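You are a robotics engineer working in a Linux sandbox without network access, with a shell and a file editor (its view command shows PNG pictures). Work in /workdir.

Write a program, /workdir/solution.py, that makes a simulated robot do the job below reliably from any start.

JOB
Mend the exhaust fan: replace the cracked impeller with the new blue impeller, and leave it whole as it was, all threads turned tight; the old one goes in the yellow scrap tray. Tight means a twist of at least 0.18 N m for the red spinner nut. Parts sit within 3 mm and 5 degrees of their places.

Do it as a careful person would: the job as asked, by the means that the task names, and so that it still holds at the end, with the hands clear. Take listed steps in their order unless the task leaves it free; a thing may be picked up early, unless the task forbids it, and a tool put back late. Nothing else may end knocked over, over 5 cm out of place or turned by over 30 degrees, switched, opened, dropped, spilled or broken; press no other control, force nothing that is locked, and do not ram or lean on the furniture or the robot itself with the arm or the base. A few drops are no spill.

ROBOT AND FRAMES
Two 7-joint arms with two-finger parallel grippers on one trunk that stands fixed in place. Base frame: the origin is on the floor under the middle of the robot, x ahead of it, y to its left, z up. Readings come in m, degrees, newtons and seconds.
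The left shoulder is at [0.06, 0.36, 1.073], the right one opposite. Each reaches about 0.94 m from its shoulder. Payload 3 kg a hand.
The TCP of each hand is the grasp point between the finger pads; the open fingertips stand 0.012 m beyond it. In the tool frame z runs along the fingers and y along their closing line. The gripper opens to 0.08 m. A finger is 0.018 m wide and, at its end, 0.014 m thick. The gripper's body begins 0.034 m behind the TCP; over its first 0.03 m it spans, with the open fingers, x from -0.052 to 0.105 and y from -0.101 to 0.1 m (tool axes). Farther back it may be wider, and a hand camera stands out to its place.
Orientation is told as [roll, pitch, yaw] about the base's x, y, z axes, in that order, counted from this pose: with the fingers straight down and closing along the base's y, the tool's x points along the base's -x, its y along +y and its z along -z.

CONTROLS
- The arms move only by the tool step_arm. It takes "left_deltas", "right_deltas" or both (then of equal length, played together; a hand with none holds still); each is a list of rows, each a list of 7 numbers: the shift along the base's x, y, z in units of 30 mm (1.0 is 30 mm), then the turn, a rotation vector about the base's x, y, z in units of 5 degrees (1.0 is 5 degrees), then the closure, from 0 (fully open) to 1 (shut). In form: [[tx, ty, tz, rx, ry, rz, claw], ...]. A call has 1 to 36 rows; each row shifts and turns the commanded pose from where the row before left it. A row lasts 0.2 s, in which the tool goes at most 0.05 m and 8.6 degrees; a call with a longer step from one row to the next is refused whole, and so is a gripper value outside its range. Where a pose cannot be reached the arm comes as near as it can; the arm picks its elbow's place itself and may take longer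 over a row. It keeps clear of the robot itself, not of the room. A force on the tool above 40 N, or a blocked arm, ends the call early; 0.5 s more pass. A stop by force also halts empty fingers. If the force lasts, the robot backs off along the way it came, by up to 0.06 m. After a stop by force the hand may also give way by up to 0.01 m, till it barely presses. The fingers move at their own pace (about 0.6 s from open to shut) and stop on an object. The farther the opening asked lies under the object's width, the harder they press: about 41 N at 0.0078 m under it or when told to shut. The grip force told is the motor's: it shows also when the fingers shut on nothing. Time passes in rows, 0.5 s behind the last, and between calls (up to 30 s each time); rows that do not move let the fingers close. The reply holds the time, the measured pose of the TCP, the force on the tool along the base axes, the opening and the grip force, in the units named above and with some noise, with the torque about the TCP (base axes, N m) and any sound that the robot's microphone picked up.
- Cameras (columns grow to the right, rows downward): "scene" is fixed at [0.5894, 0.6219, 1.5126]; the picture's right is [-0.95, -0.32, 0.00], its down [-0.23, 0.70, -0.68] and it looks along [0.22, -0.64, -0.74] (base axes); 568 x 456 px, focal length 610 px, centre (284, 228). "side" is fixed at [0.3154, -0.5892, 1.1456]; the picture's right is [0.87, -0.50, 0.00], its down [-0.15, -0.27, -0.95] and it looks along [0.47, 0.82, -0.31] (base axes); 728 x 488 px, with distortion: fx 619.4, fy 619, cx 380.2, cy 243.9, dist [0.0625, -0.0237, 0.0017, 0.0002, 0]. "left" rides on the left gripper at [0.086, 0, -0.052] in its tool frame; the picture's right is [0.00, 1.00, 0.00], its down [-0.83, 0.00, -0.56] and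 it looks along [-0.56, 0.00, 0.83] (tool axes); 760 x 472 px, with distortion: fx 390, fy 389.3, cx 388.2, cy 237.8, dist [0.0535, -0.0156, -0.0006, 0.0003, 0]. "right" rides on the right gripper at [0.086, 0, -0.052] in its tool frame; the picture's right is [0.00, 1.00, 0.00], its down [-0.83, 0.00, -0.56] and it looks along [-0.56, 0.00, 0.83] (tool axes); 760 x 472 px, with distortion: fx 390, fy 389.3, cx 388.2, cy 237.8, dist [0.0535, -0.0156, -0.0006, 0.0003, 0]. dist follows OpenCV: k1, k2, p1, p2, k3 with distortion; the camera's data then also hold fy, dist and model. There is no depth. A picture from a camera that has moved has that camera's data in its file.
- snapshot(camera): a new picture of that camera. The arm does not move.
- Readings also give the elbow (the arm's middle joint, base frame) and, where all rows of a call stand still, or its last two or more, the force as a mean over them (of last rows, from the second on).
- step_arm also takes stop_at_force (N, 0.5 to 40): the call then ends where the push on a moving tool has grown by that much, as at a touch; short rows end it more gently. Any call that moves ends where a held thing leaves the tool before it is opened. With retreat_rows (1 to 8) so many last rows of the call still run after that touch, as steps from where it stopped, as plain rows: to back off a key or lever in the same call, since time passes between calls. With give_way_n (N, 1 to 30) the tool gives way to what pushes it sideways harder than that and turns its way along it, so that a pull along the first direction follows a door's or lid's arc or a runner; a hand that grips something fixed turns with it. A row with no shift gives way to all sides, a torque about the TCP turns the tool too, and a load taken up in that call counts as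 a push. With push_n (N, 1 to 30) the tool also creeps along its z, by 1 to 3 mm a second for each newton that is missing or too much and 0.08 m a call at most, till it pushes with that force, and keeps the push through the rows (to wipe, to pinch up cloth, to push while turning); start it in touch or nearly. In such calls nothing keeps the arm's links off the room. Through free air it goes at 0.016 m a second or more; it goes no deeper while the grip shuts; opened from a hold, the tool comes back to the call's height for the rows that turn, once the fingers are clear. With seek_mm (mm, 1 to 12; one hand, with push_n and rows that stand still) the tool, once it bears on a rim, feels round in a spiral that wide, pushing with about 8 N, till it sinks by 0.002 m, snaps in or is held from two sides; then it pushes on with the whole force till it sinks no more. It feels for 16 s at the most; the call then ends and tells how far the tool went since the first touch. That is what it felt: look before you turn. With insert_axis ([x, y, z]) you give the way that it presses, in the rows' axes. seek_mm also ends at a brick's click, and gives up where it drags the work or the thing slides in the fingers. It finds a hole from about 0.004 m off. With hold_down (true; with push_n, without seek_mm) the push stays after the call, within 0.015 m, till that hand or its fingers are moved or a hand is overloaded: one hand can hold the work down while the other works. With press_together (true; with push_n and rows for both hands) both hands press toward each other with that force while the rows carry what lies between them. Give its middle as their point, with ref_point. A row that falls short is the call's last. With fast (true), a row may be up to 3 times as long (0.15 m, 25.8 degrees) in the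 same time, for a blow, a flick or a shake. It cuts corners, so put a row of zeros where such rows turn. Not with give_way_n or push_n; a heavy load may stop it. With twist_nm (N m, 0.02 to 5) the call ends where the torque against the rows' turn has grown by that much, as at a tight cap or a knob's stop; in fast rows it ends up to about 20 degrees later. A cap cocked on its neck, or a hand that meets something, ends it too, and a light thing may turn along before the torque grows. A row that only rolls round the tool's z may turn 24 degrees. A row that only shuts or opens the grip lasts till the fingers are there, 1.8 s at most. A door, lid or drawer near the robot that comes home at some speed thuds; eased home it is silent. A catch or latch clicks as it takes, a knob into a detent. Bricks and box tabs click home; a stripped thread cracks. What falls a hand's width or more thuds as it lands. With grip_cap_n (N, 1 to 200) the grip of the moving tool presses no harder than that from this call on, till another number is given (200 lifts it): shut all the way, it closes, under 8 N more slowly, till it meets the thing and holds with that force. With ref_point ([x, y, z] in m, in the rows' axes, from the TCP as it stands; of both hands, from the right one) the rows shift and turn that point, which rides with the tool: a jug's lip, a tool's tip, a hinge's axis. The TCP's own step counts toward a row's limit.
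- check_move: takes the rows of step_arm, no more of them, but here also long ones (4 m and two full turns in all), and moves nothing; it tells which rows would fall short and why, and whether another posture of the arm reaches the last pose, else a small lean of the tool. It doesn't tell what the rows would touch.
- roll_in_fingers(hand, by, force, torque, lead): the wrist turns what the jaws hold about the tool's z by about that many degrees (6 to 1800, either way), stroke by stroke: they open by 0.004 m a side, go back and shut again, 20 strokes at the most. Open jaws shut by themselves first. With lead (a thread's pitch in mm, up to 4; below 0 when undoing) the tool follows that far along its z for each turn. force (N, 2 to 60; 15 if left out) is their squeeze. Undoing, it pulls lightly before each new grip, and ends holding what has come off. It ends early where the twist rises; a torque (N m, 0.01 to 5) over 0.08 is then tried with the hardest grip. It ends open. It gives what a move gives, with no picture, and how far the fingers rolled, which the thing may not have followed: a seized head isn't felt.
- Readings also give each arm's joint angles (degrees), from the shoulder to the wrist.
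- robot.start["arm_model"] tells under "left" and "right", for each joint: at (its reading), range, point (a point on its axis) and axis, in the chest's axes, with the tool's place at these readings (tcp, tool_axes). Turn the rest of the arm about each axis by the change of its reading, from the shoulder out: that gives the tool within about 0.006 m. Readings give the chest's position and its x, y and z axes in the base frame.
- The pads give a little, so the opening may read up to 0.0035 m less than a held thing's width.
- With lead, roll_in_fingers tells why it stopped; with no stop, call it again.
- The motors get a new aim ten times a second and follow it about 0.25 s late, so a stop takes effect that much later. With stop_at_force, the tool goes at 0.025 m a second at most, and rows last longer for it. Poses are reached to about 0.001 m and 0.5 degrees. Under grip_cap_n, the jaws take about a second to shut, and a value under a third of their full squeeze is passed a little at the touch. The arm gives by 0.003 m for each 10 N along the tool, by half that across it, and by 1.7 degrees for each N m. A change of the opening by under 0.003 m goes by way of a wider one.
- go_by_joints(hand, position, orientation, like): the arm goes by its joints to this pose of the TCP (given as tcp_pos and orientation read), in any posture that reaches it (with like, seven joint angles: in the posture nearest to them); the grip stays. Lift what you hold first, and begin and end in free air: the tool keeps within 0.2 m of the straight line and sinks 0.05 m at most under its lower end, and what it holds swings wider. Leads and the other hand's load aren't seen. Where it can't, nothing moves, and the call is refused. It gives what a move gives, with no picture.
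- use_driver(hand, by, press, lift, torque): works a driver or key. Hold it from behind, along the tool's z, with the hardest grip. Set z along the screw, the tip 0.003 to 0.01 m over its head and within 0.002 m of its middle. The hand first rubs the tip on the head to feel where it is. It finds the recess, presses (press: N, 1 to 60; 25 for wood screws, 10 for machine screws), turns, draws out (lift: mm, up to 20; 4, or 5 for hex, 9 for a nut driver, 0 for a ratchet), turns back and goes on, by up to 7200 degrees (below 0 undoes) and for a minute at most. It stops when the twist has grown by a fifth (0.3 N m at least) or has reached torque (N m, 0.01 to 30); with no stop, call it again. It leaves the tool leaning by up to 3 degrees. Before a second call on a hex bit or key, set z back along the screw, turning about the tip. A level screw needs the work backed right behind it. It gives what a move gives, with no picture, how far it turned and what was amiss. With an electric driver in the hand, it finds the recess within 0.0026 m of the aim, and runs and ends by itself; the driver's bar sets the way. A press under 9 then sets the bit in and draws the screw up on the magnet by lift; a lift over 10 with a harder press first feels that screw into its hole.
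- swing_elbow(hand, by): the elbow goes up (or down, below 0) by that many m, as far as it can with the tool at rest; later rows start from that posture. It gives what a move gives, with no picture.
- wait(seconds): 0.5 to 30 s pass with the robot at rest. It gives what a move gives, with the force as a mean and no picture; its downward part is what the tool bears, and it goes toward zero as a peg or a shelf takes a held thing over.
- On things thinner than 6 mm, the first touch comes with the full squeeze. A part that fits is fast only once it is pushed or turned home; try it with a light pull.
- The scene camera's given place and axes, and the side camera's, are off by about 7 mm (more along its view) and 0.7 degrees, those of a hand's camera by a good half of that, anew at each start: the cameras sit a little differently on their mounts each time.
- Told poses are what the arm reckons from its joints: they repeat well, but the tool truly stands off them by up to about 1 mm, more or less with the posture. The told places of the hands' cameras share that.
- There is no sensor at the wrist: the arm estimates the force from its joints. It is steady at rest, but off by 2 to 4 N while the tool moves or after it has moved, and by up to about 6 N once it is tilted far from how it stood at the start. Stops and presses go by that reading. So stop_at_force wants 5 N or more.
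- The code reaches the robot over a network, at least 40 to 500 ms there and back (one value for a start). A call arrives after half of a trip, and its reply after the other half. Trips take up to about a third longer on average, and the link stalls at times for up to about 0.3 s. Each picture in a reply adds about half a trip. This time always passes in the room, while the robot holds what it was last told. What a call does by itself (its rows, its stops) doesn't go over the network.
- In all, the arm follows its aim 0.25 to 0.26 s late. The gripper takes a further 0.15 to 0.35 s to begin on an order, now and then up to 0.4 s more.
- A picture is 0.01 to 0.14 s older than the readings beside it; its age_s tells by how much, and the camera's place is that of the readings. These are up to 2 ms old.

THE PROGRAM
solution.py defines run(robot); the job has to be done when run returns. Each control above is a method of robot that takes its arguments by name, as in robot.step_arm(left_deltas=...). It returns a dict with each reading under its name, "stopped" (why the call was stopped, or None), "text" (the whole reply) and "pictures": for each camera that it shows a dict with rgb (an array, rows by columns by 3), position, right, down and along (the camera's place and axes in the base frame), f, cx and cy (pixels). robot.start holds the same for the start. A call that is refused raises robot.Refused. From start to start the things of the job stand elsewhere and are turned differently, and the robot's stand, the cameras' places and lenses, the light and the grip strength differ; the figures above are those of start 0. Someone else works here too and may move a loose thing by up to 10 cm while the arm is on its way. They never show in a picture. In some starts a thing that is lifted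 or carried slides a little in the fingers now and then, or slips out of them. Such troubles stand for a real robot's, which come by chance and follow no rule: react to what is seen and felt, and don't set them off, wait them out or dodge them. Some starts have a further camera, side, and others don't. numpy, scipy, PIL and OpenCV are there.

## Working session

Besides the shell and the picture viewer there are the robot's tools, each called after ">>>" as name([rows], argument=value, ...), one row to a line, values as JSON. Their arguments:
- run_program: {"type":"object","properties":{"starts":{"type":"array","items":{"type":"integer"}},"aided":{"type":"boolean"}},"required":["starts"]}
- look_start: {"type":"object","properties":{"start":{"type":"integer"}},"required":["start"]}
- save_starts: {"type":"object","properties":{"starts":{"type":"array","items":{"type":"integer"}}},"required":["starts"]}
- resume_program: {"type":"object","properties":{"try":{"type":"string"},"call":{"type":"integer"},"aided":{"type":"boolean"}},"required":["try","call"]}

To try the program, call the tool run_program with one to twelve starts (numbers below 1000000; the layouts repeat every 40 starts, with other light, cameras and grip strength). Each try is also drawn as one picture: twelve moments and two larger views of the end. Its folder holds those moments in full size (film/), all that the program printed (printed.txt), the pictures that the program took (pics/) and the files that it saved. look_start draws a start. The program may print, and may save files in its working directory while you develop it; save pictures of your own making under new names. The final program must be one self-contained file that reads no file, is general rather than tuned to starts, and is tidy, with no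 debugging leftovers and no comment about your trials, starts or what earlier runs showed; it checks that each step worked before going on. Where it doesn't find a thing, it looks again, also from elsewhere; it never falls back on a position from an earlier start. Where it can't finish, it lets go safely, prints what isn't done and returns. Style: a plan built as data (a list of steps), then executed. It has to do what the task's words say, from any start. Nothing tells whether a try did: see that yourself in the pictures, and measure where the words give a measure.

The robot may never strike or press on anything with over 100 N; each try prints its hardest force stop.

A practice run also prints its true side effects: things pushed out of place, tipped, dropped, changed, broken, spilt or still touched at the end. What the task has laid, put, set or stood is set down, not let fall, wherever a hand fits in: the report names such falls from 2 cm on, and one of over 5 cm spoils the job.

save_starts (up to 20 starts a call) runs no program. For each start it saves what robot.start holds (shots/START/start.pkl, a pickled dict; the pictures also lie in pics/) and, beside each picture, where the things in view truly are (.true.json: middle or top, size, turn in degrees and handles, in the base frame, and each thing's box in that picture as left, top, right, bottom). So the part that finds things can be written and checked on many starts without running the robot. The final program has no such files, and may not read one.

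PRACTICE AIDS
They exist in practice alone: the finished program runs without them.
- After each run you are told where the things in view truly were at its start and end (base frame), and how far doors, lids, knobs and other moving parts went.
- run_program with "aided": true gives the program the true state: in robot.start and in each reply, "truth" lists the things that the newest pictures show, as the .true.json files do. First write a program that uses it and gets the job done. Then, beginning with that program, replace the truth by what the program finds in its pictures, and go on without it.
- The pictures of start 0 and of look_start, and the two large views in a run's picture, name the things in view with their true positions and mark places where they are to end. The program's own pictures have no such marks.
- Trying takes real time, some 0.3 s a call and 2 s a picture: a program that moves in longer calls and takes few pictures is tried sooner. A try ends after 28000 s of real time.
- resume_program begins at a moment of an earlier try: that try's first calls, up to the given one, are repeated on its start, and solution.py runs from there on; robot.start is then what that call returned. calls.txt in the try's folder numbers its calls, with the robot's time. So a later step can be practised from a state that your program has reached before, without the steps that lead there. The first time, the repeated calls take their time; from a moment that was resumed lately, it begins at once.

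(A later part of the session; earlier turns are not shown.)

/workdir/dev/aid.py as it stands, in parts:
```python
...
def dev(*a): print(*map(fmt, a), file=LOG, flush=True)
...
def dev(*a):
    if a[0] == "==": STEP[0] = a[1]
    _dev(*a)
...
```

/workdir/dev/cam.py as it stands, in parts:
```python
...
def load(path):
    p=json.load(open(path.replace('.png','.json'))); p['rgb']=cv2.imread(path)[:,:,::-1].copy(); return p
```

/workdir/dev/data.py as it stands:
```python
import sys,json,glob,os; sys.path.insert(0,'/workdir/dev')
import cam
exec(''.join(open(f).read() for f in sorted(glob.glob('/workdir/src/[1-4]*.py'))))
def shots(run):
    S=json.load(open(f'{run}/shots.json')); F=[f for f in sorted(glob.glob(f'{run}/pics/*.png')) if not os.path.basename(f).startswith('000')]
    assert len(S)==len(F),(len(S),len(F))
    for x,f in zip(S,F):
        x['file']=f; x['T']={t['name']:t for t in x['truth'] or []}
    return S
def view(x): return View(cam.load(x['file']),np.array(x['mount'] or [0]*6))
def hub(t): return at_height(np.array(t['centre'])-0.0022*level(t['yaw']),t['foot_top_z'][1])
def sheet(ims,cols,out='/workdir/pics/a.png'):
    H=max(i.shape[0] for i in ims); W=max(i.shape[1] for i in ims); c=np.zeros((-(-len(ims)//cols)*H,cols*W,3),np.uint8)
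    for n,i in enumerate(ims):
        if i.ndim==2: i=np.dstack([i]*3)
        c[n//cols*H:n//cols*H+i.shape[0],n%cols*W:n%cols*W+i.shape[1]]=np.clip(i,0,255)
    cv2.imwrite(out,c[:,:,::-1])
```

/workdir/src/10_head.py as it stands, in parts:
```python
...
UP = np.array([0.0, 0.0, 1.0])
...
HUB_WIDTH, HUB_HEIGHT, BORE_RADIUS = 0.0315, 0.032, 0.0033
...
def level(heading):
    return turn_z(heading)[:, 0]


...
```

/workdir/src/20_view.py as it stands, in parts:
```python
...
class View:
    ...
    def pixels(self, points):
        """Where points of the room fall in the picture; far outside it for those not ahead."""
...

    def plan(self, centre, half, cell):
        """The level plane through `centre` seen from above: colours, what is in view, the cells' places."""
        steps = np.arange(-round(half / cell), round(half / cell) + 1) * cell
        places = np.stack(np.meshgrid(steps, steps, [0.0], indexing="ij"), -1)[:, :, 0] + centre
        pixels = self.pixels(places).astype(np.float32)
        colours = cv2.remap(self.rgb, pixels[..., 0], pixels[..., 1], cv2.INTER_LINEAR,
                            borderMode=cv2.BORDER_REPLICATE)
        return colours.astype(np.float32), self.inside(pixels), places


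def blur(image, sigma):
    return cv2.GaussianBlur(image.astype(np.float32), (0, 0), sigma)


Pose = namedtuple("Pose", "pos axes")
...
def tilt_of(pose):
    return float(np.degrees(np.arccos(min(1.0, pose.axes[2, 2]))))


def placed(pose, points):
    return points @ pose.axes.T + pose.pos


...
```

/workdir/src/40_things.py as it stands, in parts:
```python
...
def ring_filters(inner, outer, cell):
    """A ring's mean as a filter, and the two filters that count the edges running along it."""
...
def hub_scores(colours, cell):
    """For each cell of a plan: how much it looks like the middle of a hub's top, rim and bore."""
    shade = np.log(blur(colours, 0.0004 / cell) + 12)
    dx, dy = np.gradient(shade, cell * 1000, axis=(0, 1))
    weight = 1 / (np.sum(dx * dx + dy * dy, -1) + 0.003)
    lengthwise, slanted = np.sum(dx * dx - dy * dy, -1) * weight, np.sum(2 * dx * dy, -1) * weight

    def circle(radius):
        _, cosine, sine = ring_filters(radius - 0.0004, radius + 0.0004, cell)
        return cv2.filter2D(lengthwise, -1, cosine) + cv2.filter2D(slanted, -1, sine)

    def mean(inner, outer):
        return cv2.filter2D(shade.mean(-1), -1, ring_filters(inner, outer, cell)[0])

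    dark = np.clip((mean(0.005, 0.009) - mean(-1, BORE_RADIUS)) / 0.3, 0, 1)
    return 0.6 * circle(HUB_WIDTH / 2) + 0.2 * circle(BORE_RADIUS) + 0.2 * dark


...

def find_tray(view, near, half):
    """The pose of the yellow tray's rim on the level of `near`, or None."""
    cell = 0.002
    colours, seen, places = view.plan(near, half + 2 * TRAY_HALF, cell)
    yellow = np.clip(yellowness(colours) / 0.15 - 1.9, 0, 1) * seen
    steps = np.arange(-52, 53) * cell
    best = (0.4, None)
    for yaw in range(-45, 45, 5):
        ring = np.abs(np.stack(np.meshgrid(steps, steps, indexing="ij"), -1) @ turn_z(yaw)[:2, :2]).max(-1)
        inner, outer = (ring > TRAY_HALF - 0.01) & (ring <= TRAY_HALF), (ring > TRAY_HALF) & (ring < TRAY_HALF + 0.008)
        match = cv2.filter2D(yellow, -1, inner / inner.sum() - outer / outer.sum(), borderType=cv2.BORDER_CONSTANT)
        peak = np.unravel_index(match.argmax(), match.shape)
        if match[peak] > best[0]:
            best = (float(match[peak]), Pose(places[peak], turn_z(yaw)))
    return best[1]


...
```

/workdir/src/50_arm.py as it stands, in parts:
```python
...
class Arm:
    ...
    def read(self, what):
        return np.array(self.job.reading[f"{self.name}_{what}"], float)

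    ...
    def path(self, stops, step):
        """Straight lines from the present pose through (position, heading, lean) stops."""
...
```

View /workdir/pics/a.png

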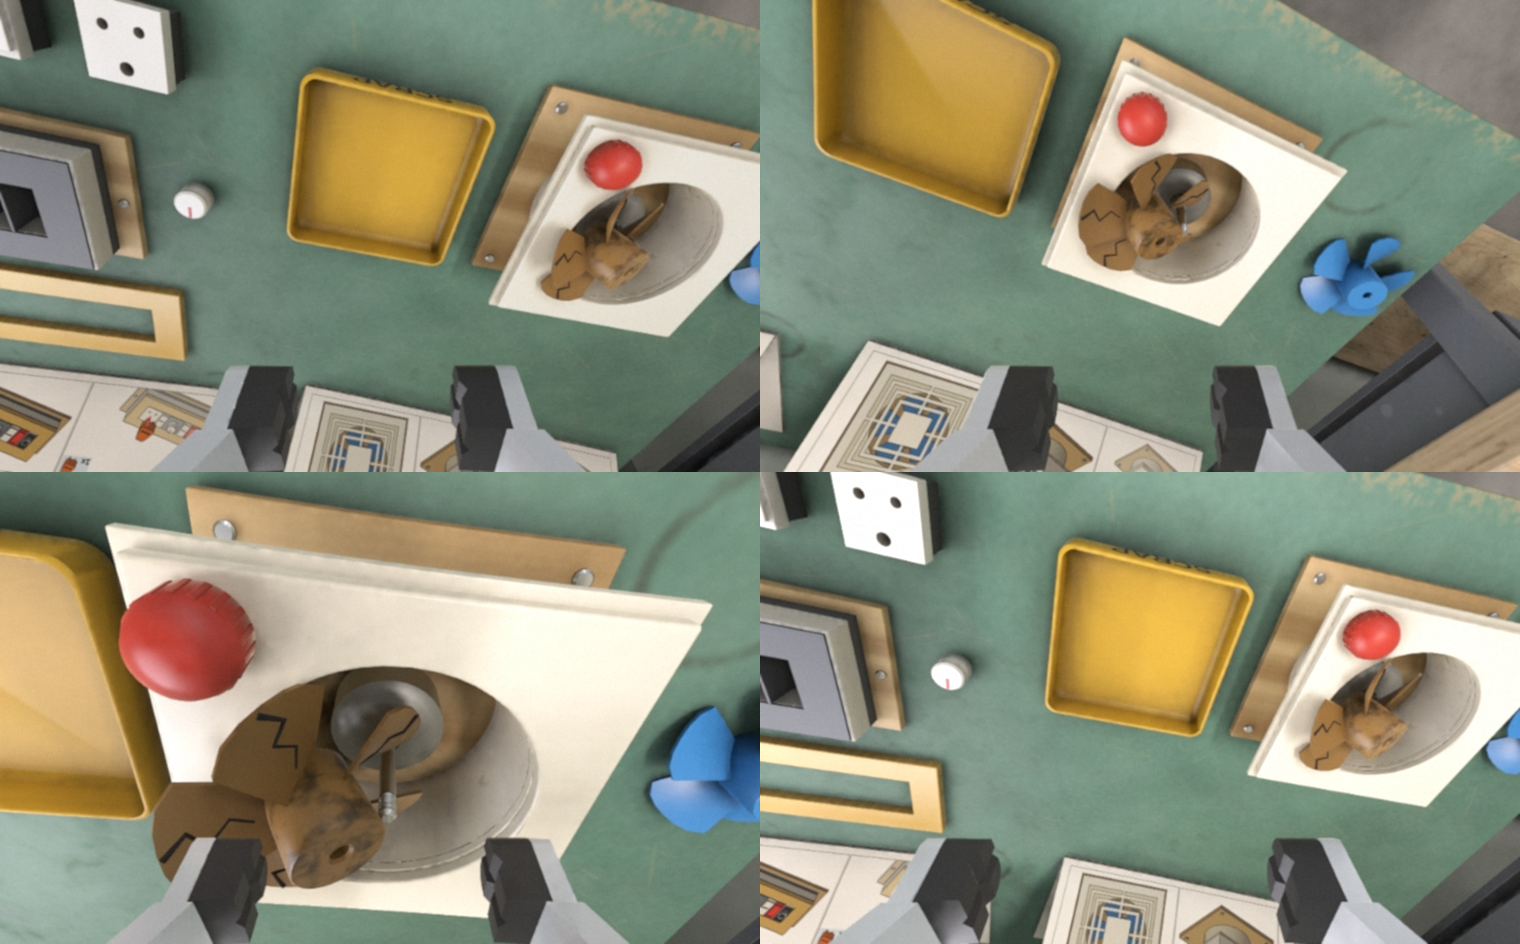

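```bash
cd /workdir; python - <<'E'
import sys; sys.path.insert(0,'dev')
from data import *
for r in ('runs/025_start30','runs/025_start39','runs/025_start31'):
    S=shots(r); print(r)
    for i,x in enumerate(S):
        if 'cracked' in x['step'] or ('fit the new' in x['step']):
            n='cracked impeller' if 'cracked' in x['step'] else 'new blue impeller'
            t=[v for k,v in x['T'].items() if n.split()[0] in k and 'impeller' in k]
            print(i,os.path.basename(x['file']),x['tcp'],x['ori'],t and (t[0]['centre'],t[0]['tilt'],t[0]['yaw']))
E
python - <<'E'
import json;S=json.load(open('/workdir/runs/025_start30/shots.json'));print([t for t in S[-1]['truth'] if 'impeller' in t['name']])
E
```

```text
runs/025_start30
12 093_right.png [0.6667, -0.2104, 0.9716] [0.4, 0.3, 13.9] ([0.685, -0.042, 0.79], 0, -82.0)
13 107_scene.png None None ([0.69, -0.064, 0.813], 30, -88.0)
14 111_right.png [0.6538, -0.2234, 0.972] [-0.1, 0.0, 12.8] ([0.69, -0.064, 0.813], 30, -88.0)
15 113_right.png [0.65, -0.0858, 0.9721] [0.1, 0.3, 25.0] ([0.69, -0.064, 0.813], 30, -88.0)
16 117_right.png [0.672, -0.0453, 0.8489] [0.2, 0.1, 7.2] ([0.69, -0.064, 0.813], 30, -88.0)
17 118_scene.png None None ([0.69, -0.064, 0.813], 30, -88.0)
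18 122_right.png [0.6545, -0.2233, 0.9723] [0.3, -0.1, 12.9] ([0.69, -0.064, 0.813], 30, -88.0)
19 124_right.png [0.6362, -0.0639, 0.9722] [-0.3, 0.1, 27.3] ([0.69, -0.064, 0.813], 30, -88.0)
20 127_right.png [0.6535, -0.224, 0.9729] [0.3, -0.2, 13.2] ([0.69, -0.064, 0.813], 30, -88.0)
21 129_right.png [0.6672, -0.0851, 0.9731] [-0.4, 0.2, 81.9] ([0.69, -0.064, 0.813], 30, -88.0)
22 132_right.png [0.678, -0.2522, 0.9723] [0.2, -0.1, 67.8] ([0.69, -0.064, 0.813], 30, -88.0)
23 134_right.png [0.6359, -0.0265, 0.9724] [-0.1, 0.2, -27.5] ([0.69, -0.064, 0.813], 30, -88.0)
24 137_right.png [0.6633, -0.1881, 0.9727] [0.0, 0.1, -42.2] ([0.69, -0.064, 0.813], 30, -88.0)
25 143_scene.png None None ([0.689, -0.063, 0.813], 26, -88.0)
26 148_right.png [0.6546, -0.224, 0.9724] [-0.1, -0.2, 13.3] ([0.686, -0.065, 0.812], 32, -96.0)
27 150_right.png [0.6359, -0.0629, 0.9726] [0.1, 0.2, 26.9] ([0.686, -0.065, 0.812], 32, -96.0)
28 152_right.png [0.6548, -0.2243, 0.9728] [0.0, 0.0, 13.2] ([0.686, -0.065, 0.812], 32, -96.0)
29 155_right.png [0.6666, -0.0855, 0.9727] [0.1, -0.1, 82.0] ([0.686, -0.065, 0.812], 32, -96.0)
30 157_right.png [0.6784, -0.2523, 0.9723] [-0.2, 0.1, 67.8] ([0.686, -0.065, 0.812], 32, -96.0)
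31 159_right.png [0.6359, -0.026, 0.9727] [-0.2, 0.1, -27.7] ([0.686, -0.065, 0.812], 32, -96.0)
32 162_right.png [0.6633, -0.1883, 0.9723] [0.1, 0.0, -41.9] ([0.686, -0.065, 0.812], 32, -96.0)
33 168_scene.png None None ([0.681, -0.062, 0.815], 25, -97.0)
34 173_right.png [0.6542, -0.2237, 0.9717] [-0.4, 0.2, 12.8] ([0.683, -0.064, 0.813], 29, -102.0)
35 175_right.png [0.6364, -0.0634, 0.973] [0.1, 0.1, 26.8] ([0.683, -0.064, 0.813], 29, -102.0)
36 177_right.png [0.6544, -0.2242, 0.9725] [0.3, -0.1, 13.3] ([0.683, -0.064, 0.813], 29, -102.0)
37 180_right.png [0.6663, -0.0855, 0.9721] [-0.2, -0.1, 82.1] ([0.683, -0.064, 0.813], 29, -102.0)
38 182_right.png [0.6783, -0.2517, 0.9731] [-0.1, -0.1, 68.0] ([0.683, -0.064, 0.813], 29, -102.0)
39 184_right.png [0.6357, -0.0266, 0.973] [0.2, -0.1, -27.8] ([0.683, -0.064, 0.813], 29, -102.0)
40 187_right.png [0.6641, -0.1876, 0.9721] [-0.3, 0.2, -41.9] ([0.683, -0.064, 0.813], 29, -102.0)
41 192_scene.png None None ([0.684, -0.064, 0.813], 29, -101.0)
runs/025_start39
12 092_right.png [0.7155, -0.2566, 0.9719] [-0.2, 0.2, 9.0] ([0.735, -0.092, 0.79], 0, -85.0)
13 104_scene.png None None ([0.739, -0.116, 0.816], 45, -73.0)
14 108_right.png [0.7041, -0.2706, 0.9717] [0.1, 0.0, 8.1] ([0.739, -0.116, 0.816], 45, -73.0)
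15 110_right.png [0.6989, -0.1333, 0.9729] [-0.1, -0.2, 19.3] ([0.739, -0.116, 0.816], 45, -73.0)
16 113_right.png [0.7035, -0.2694, 0.972] [0.1, 0.0, 7.8] ([0.739, -0.116, 0.816], 45, -73.0)
17 115_right.png [0.7267, -0.1584, 0.9719] [0.0, 0.1, 74.5] ([0.739, -0.116, 0.816], 45, -73.0)
18 118_right.png [0.7251, -0.3001, 0.9731] [-0.2, 0.1, 63.2] ([0.739, -0.116, 0.816], 45, -73.0)
19 120_right.png [0.7039, -0.0973, 0.9708] [0.0, 0.0, -35.5] ([0.739, -0.116, 0.816], 45, -73.0)
20 123_right.png [0.7155, -0.2351, 0.9728] [0.3, 0.0, -47.0] ([0.739, -0.116, 0.816], 45, -73.0)
21 129_scene.png None None ([0.739, -0.112, 0.813], 23, -87.0)
22 134_right.png [0.7033, -0.2703, 0.972] [-0.1, 0.0, 7.7] ([0.737, -0.115, 0.812], 32, -96.0)
23 136_right.png [0.6991, -0.1335, 0.9728] [-0.1, 0.1, 19.7] ([0.737, -0.115, 0.812], 32, -96.0)
24 138_right.png [0.7033, -0.2701, 0.9719] [-0.1, 0.0, 7.9] ([0.737, -0.115, 0.812], 32, -96.0)
25 141_right.png [0.727, -0.1592, 0.9724] [0.1, 0.1, 74.3] ([0.737, -0.115, 0.812], 32, -96.0)
26 143_right.png [0.7248, -0.2999, 0.9727] [0.0, -0.3, 63.1] ([0.737, -0.115, 0.812], 32, -96.0)
27 145_right.png [0.7035, -0.0974, 0.9717] [0.1, 0.4, -35.3] ([0.737, -0.115, 0.812], 32, -96.0)
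28 148_right.png [0.7162, -0.2349, 0.9734] [-0.1, -0.5, -47.2] ([0.737, -0.115, 0.812], 32, -96.0)
29 154_scene.png None None ([0.737, -0.114, 0.812], 30, -95.0)
30 159_right.png [0.7033, -0.2694, 0.9724] [0.0, 0.1, 8.1] ([0.736, -0.115, 0.812], 31, -96.0)
31 161_right.png [0.6996, -0.1337, 0.9721] [0.0, 0.3, 19.4] ([0.736, -0.115, 0.812], 31, -96.0)
32 163_right.png [0.703, -0.2699, 0.9723] [0.2, -0.3, 8.1] ([0.736, -0.115, 0.812], 31, -96.0)
33 166_right.png [0.7264, -0.159, 0.9725] [0.0, 0.2, 74.0] ([0.736, -0.115, 0.812], 31, -96.0)
34 168_right.png [0.7251, -0.2996, 0.9723] [-0.1, -0.3, 63.5] ([0.736, -0.115, 0.812], 31, -96.0)
35 170_right.png [0.704, -0.0972, 0.9726] [0.2, 0.2, -35.7] ([0.736, -0.115, 0.812], 31, -96.0)
36 173_right.png [0.7162, -0.2352, 0.9729] [0.1, 0.0, -46.9] ([0.736, -0.115, 0.812], 31, -96.0)
37 179_scene.png None None ([0.737, -0.114, 0.812], 29, -95.0)
38 184_right.png [0.7037, -0.2704, 0.9728] [-0.1, 0.0, 8.4] ([0.736, -0.115, 0.812], 30, -96.0)
39 186_right.png [0.6991, -0.1327, 0.9726] [-0.1, 0.0, 19.1] ([0.736, -0.115, 0.812], 30, -96.0)
40 188_right.png [0.7033, -0.2702, 0.9719] [0.2, -0.2, 8.2] ([0.736, -0.115, 0.812], 30, -96.0)
41 191_right.png [0.7263, -0.1582, 0.972] [-0.1, 0.1, 74.6] ([0.736, -0.115, 0.812], 30, -96.0)
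42 193_right.png [0.725, -0.2999, 0.9719] [-0.2, 0.1, 62.7] ([0.736, -0.115, 0.812], 30, -96.0)
43 195_right.png [0.7042, -0.0976, 0.9728] [0.2, 0.2, -35.4] ([0.736, -0.115, 0.812], 30, -96.0)
44 197_right.png [0.7161, -0.2344, 0.9723] [-0.1, -0.3, -47.0] ([0.736, -0.115, 0.812], 30, -96.0)
45 203_scene.png None None ([0.737, -0.115, 0.812], 31, -95.0)
runs/025_start31
12 092_right.png [0.717, -0.162, 0.972] [0.0, 0.2, 16.7] ([0.735, 0.008, 0.79], 0, -83.0)
13 103_right.png [0.7446, -0.1664, 0.8765] [0.5, 0.0, 55.5] ([0.746, -0.167, 0.861], 1, -16.0)
14 108_right.png [0.7443, -0.1669, 0.8463] [-0.2, 0.0, 56.0] ([0.746, -0.167, 0.76], 0, -15.0)
15 112_left.png [0.7154, 0.1804, 0.9719] [0.0, 0.1, -15.2] ([0.685, 0.175, 0.756], 0, 95.0)
16 115_left.png [0.6845, 0.1719, 0.8415] [0.0, 0.0, -56.8] ([0.685, 0.175, 0.756], 0, 95.0)
17 125_scene.png None None ([0.734, 0.012, 0.79], 0, 119.0)
18 129_left.png [0.6973, 0.0287, 0.9717] [0.0, 0.0, -27.5] ([0.734, 0.012, 0.79], 0, 119.0)
[{'name': 'new blue impeller', 'centre': [0.701, 0.146, 0.756], 'size': [0.089, 0.093, 0.032], 'yaw': -33.0, 'tilt': 0, 'foot_top_z': [0.74, 0.772]}, {'name': 'cracked impeller', 'centre': [0.684, -0.064, 0.813], 'size': [0.089, 0.093, 0.032], 'yaw': -101.0, 'tilt': 29, 'foot_top_z': [0.774, 0.851]}]
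```

```bash
cd /workdir; cp -r src dev/src_v25; python - <<'E'
p='src/20_view.py'; s=open(p).read()
s=s.replace('''    def plan(self, centre, half, cell):
        """The level plane through `centre` seen from above: colours, what is in view, the cells' places."""
        steps = np.arange(-round(half / cell), round(half / cell) + 1) * cell
        places = np.stack(np.meshgrid(steps, steps, [0.0], indexing="ij"), -1)[:, :, 0] + centre
''','''    def plan(self, centre, half, cell, axes=np.eye(3)):
        """A plane through `centre` seen square on: colours, what is in view, the cells' places."""
        steps = np.arange(-round(half / cell), round(half / cell) + 1) * cell
        places = np.stack(np.meshgrid(steps, steps, indexing="ij"), -1) @ axes[:, :2].T + centre
''')
open(p,'w').write(s)
p='src/40_things.py'; s=open(p).read()
s=s.replace('''    shade = np.log(blur(colours, 0.0004 / cell) + 12)
''','''    slack = max(0.0004, 0.57 * cell)
    shade = np.log(blur(colours, slack / cell) + 12)
''').replace("ring_filters(radius - 0.0004, radius + 0.0004, cell)","ring_filters(radius - slack, radius + slack, cell)")
s=s.replace('''def find_tray(''','''def find_leaning_hub(views, near, is_coloured):
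    """The pose of a hub's top that may lie aslant, within 0.05 m of a point that several views show, or None."""
    def best_on(centre, tipping, half, cell):
        axes = Rotation.from_rotvec([*tipping, 0], degrees=True).as_matrix()
        scores = []
        for view in views:
            colours, seen, places = view.plan(centre, half + 0.018, cell, axes)
            share = cv2.filter2D(is_coloured(colours).astype(np.float32), -1, ring_filters(0.005, 0.014, cell)[0])
            facing = axes[:, 2] @ (view.eye - centre) > 0.35 * np.linalg.norm(view.eye - centre)
            scores.append(hub_scores(colours, cell) * seen * (share > 0.4) * facing)
        total = np.sort(scores, axis=0)[-3:].mean(0) * (np.linalg.norm(places - centre, axis=-1) <= half)
        return total.max(), tuple(places[np.unravel_index(total.argmax(), total.shape)]), tuple(tipping), axes

    def refined(found):
        for depth, angle, cell in ((0.002, 8, 0.001), (0.001, 4, 0.0007), (0.001, 3, 0.0005)):
            _, top, tipping, axes = found
            found = max((best_on(top + lift * axes[:, 2], np.add(tipping, more), 0.003, cell)
                         for lift in (-depth, 0, depth) for more in product((-angle, 0, angle), repeat=2)),
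                        key=lambda found: found[0])
        return found

    tippings = [tipping for tipping in product(range(-54, 55, 18), repeat=2) if np.hypot(*tipping) < 60]
    rough = [max((best_on(near + lift * UP, tipping, 0.05, 0.0015) for lift in np.arange(-0.044, 0.045, 0.004)),
                 key=lambda found: found[0]) for tipping in tippings]
    score, top, _, axes = max(map(refined, sorted(rough, key=lambda found: -found[0])[:4]), key=lambda found: found[0])
    dev("leaning", score, np.array(top), axes[:, 2])
    return Pose(np.array(top), axes) if score > 0.5 else None


def find_tray(''')
open(p,'w').write(s)
E
cat > dev/t_lean.py <<'E'
import sys,time; sys.path.insert(0,'dev')
import data
from data import *
data.dev=lambda *a: print(*[np.round(x,4) if not isinstance(x,str) else x for x in a])
ims=[]
for r,sets in (('runs/025_start30',[(19,21,23),(27,29,31),(35,37,39)]),('runs/025_start39',[(15,17,19),(23,25,27),(39,41,43)])):
    S=shots(r)
    for st in sets:
        V=[view(S[i]) for i in st]; t=S[st[0]]['T']['cracked impeller']
        near=np.array(t['centre'])+[0.01,-0.01,0]; near[2]=0.82
        t0=time.time(); p=find_leaning_hub(V,near,is_brown); print(t['centre'],t['tilt'],p and tilt_of(p),time.time()-t0)
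        for v in V:
            im=v.rgb.copy(); c=v.pixels(near).astype(int)
            if p:
                ring=v.pixels(placed(p,np.array([HUB_WIDTH/2*level(a) for a in range(0,360,15)]+[[0,0,0]])))
                for q in ring: cv2.circle(im,tuple(np.round(q).astype(int)),1,(0,255,0),-1)
            im=np.pad(im,((100,100),(100,100),(0,0)))[c[1]+20:c[1]+180,c[0]+20:c[0]+180]
            ims.append(cv2.resize(im,None,fx=1.6,fy=1.6))
sheet(ims,6)
E
python dev/t_lean.py
```

```text
leaning 0.6495 [ 0.6907 -0.0555  0.8259] [0.0674 0.438  0.8964]
[0.69, -0.064, 0.813] 30 26.30589287593181 23.989565134048462
leaning 0.6379 [ 0.6884 -0.0564  0.8252] [0.0662 0.5295 0.8457]
[0.686, -0.065, 0.812] 32 32.249030993194204 24.06452703475952
leaning 0.6604 [ 0.687  -0.0567  0.826 ] [0.1519 0.405  0.9016]
[0.683, -0.064, 0.813] 29 25.632011235952614 24.018414974212646
leaning 0.4789 [ 0.738  -0.1033  0.8272] [0.     0.7071 0.7071]
[0.739, -0.116, 0.816] 45 None 23.22416400909424
leaning 0.6916 [ 0.7388 -0.105   0.8254] [0.1156 0.5286 0.841 ]
[0.737, -0.115, 0.812] 32 32.7566787083184 24.122504711151123
leaning 0.6747 [ 0.7384 -0.1051  0.8249] [0.1152 0.5433 0.8316]
[0.736, -0.115, 0.812] 30 33.734255586866006 23.8669650554657
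```

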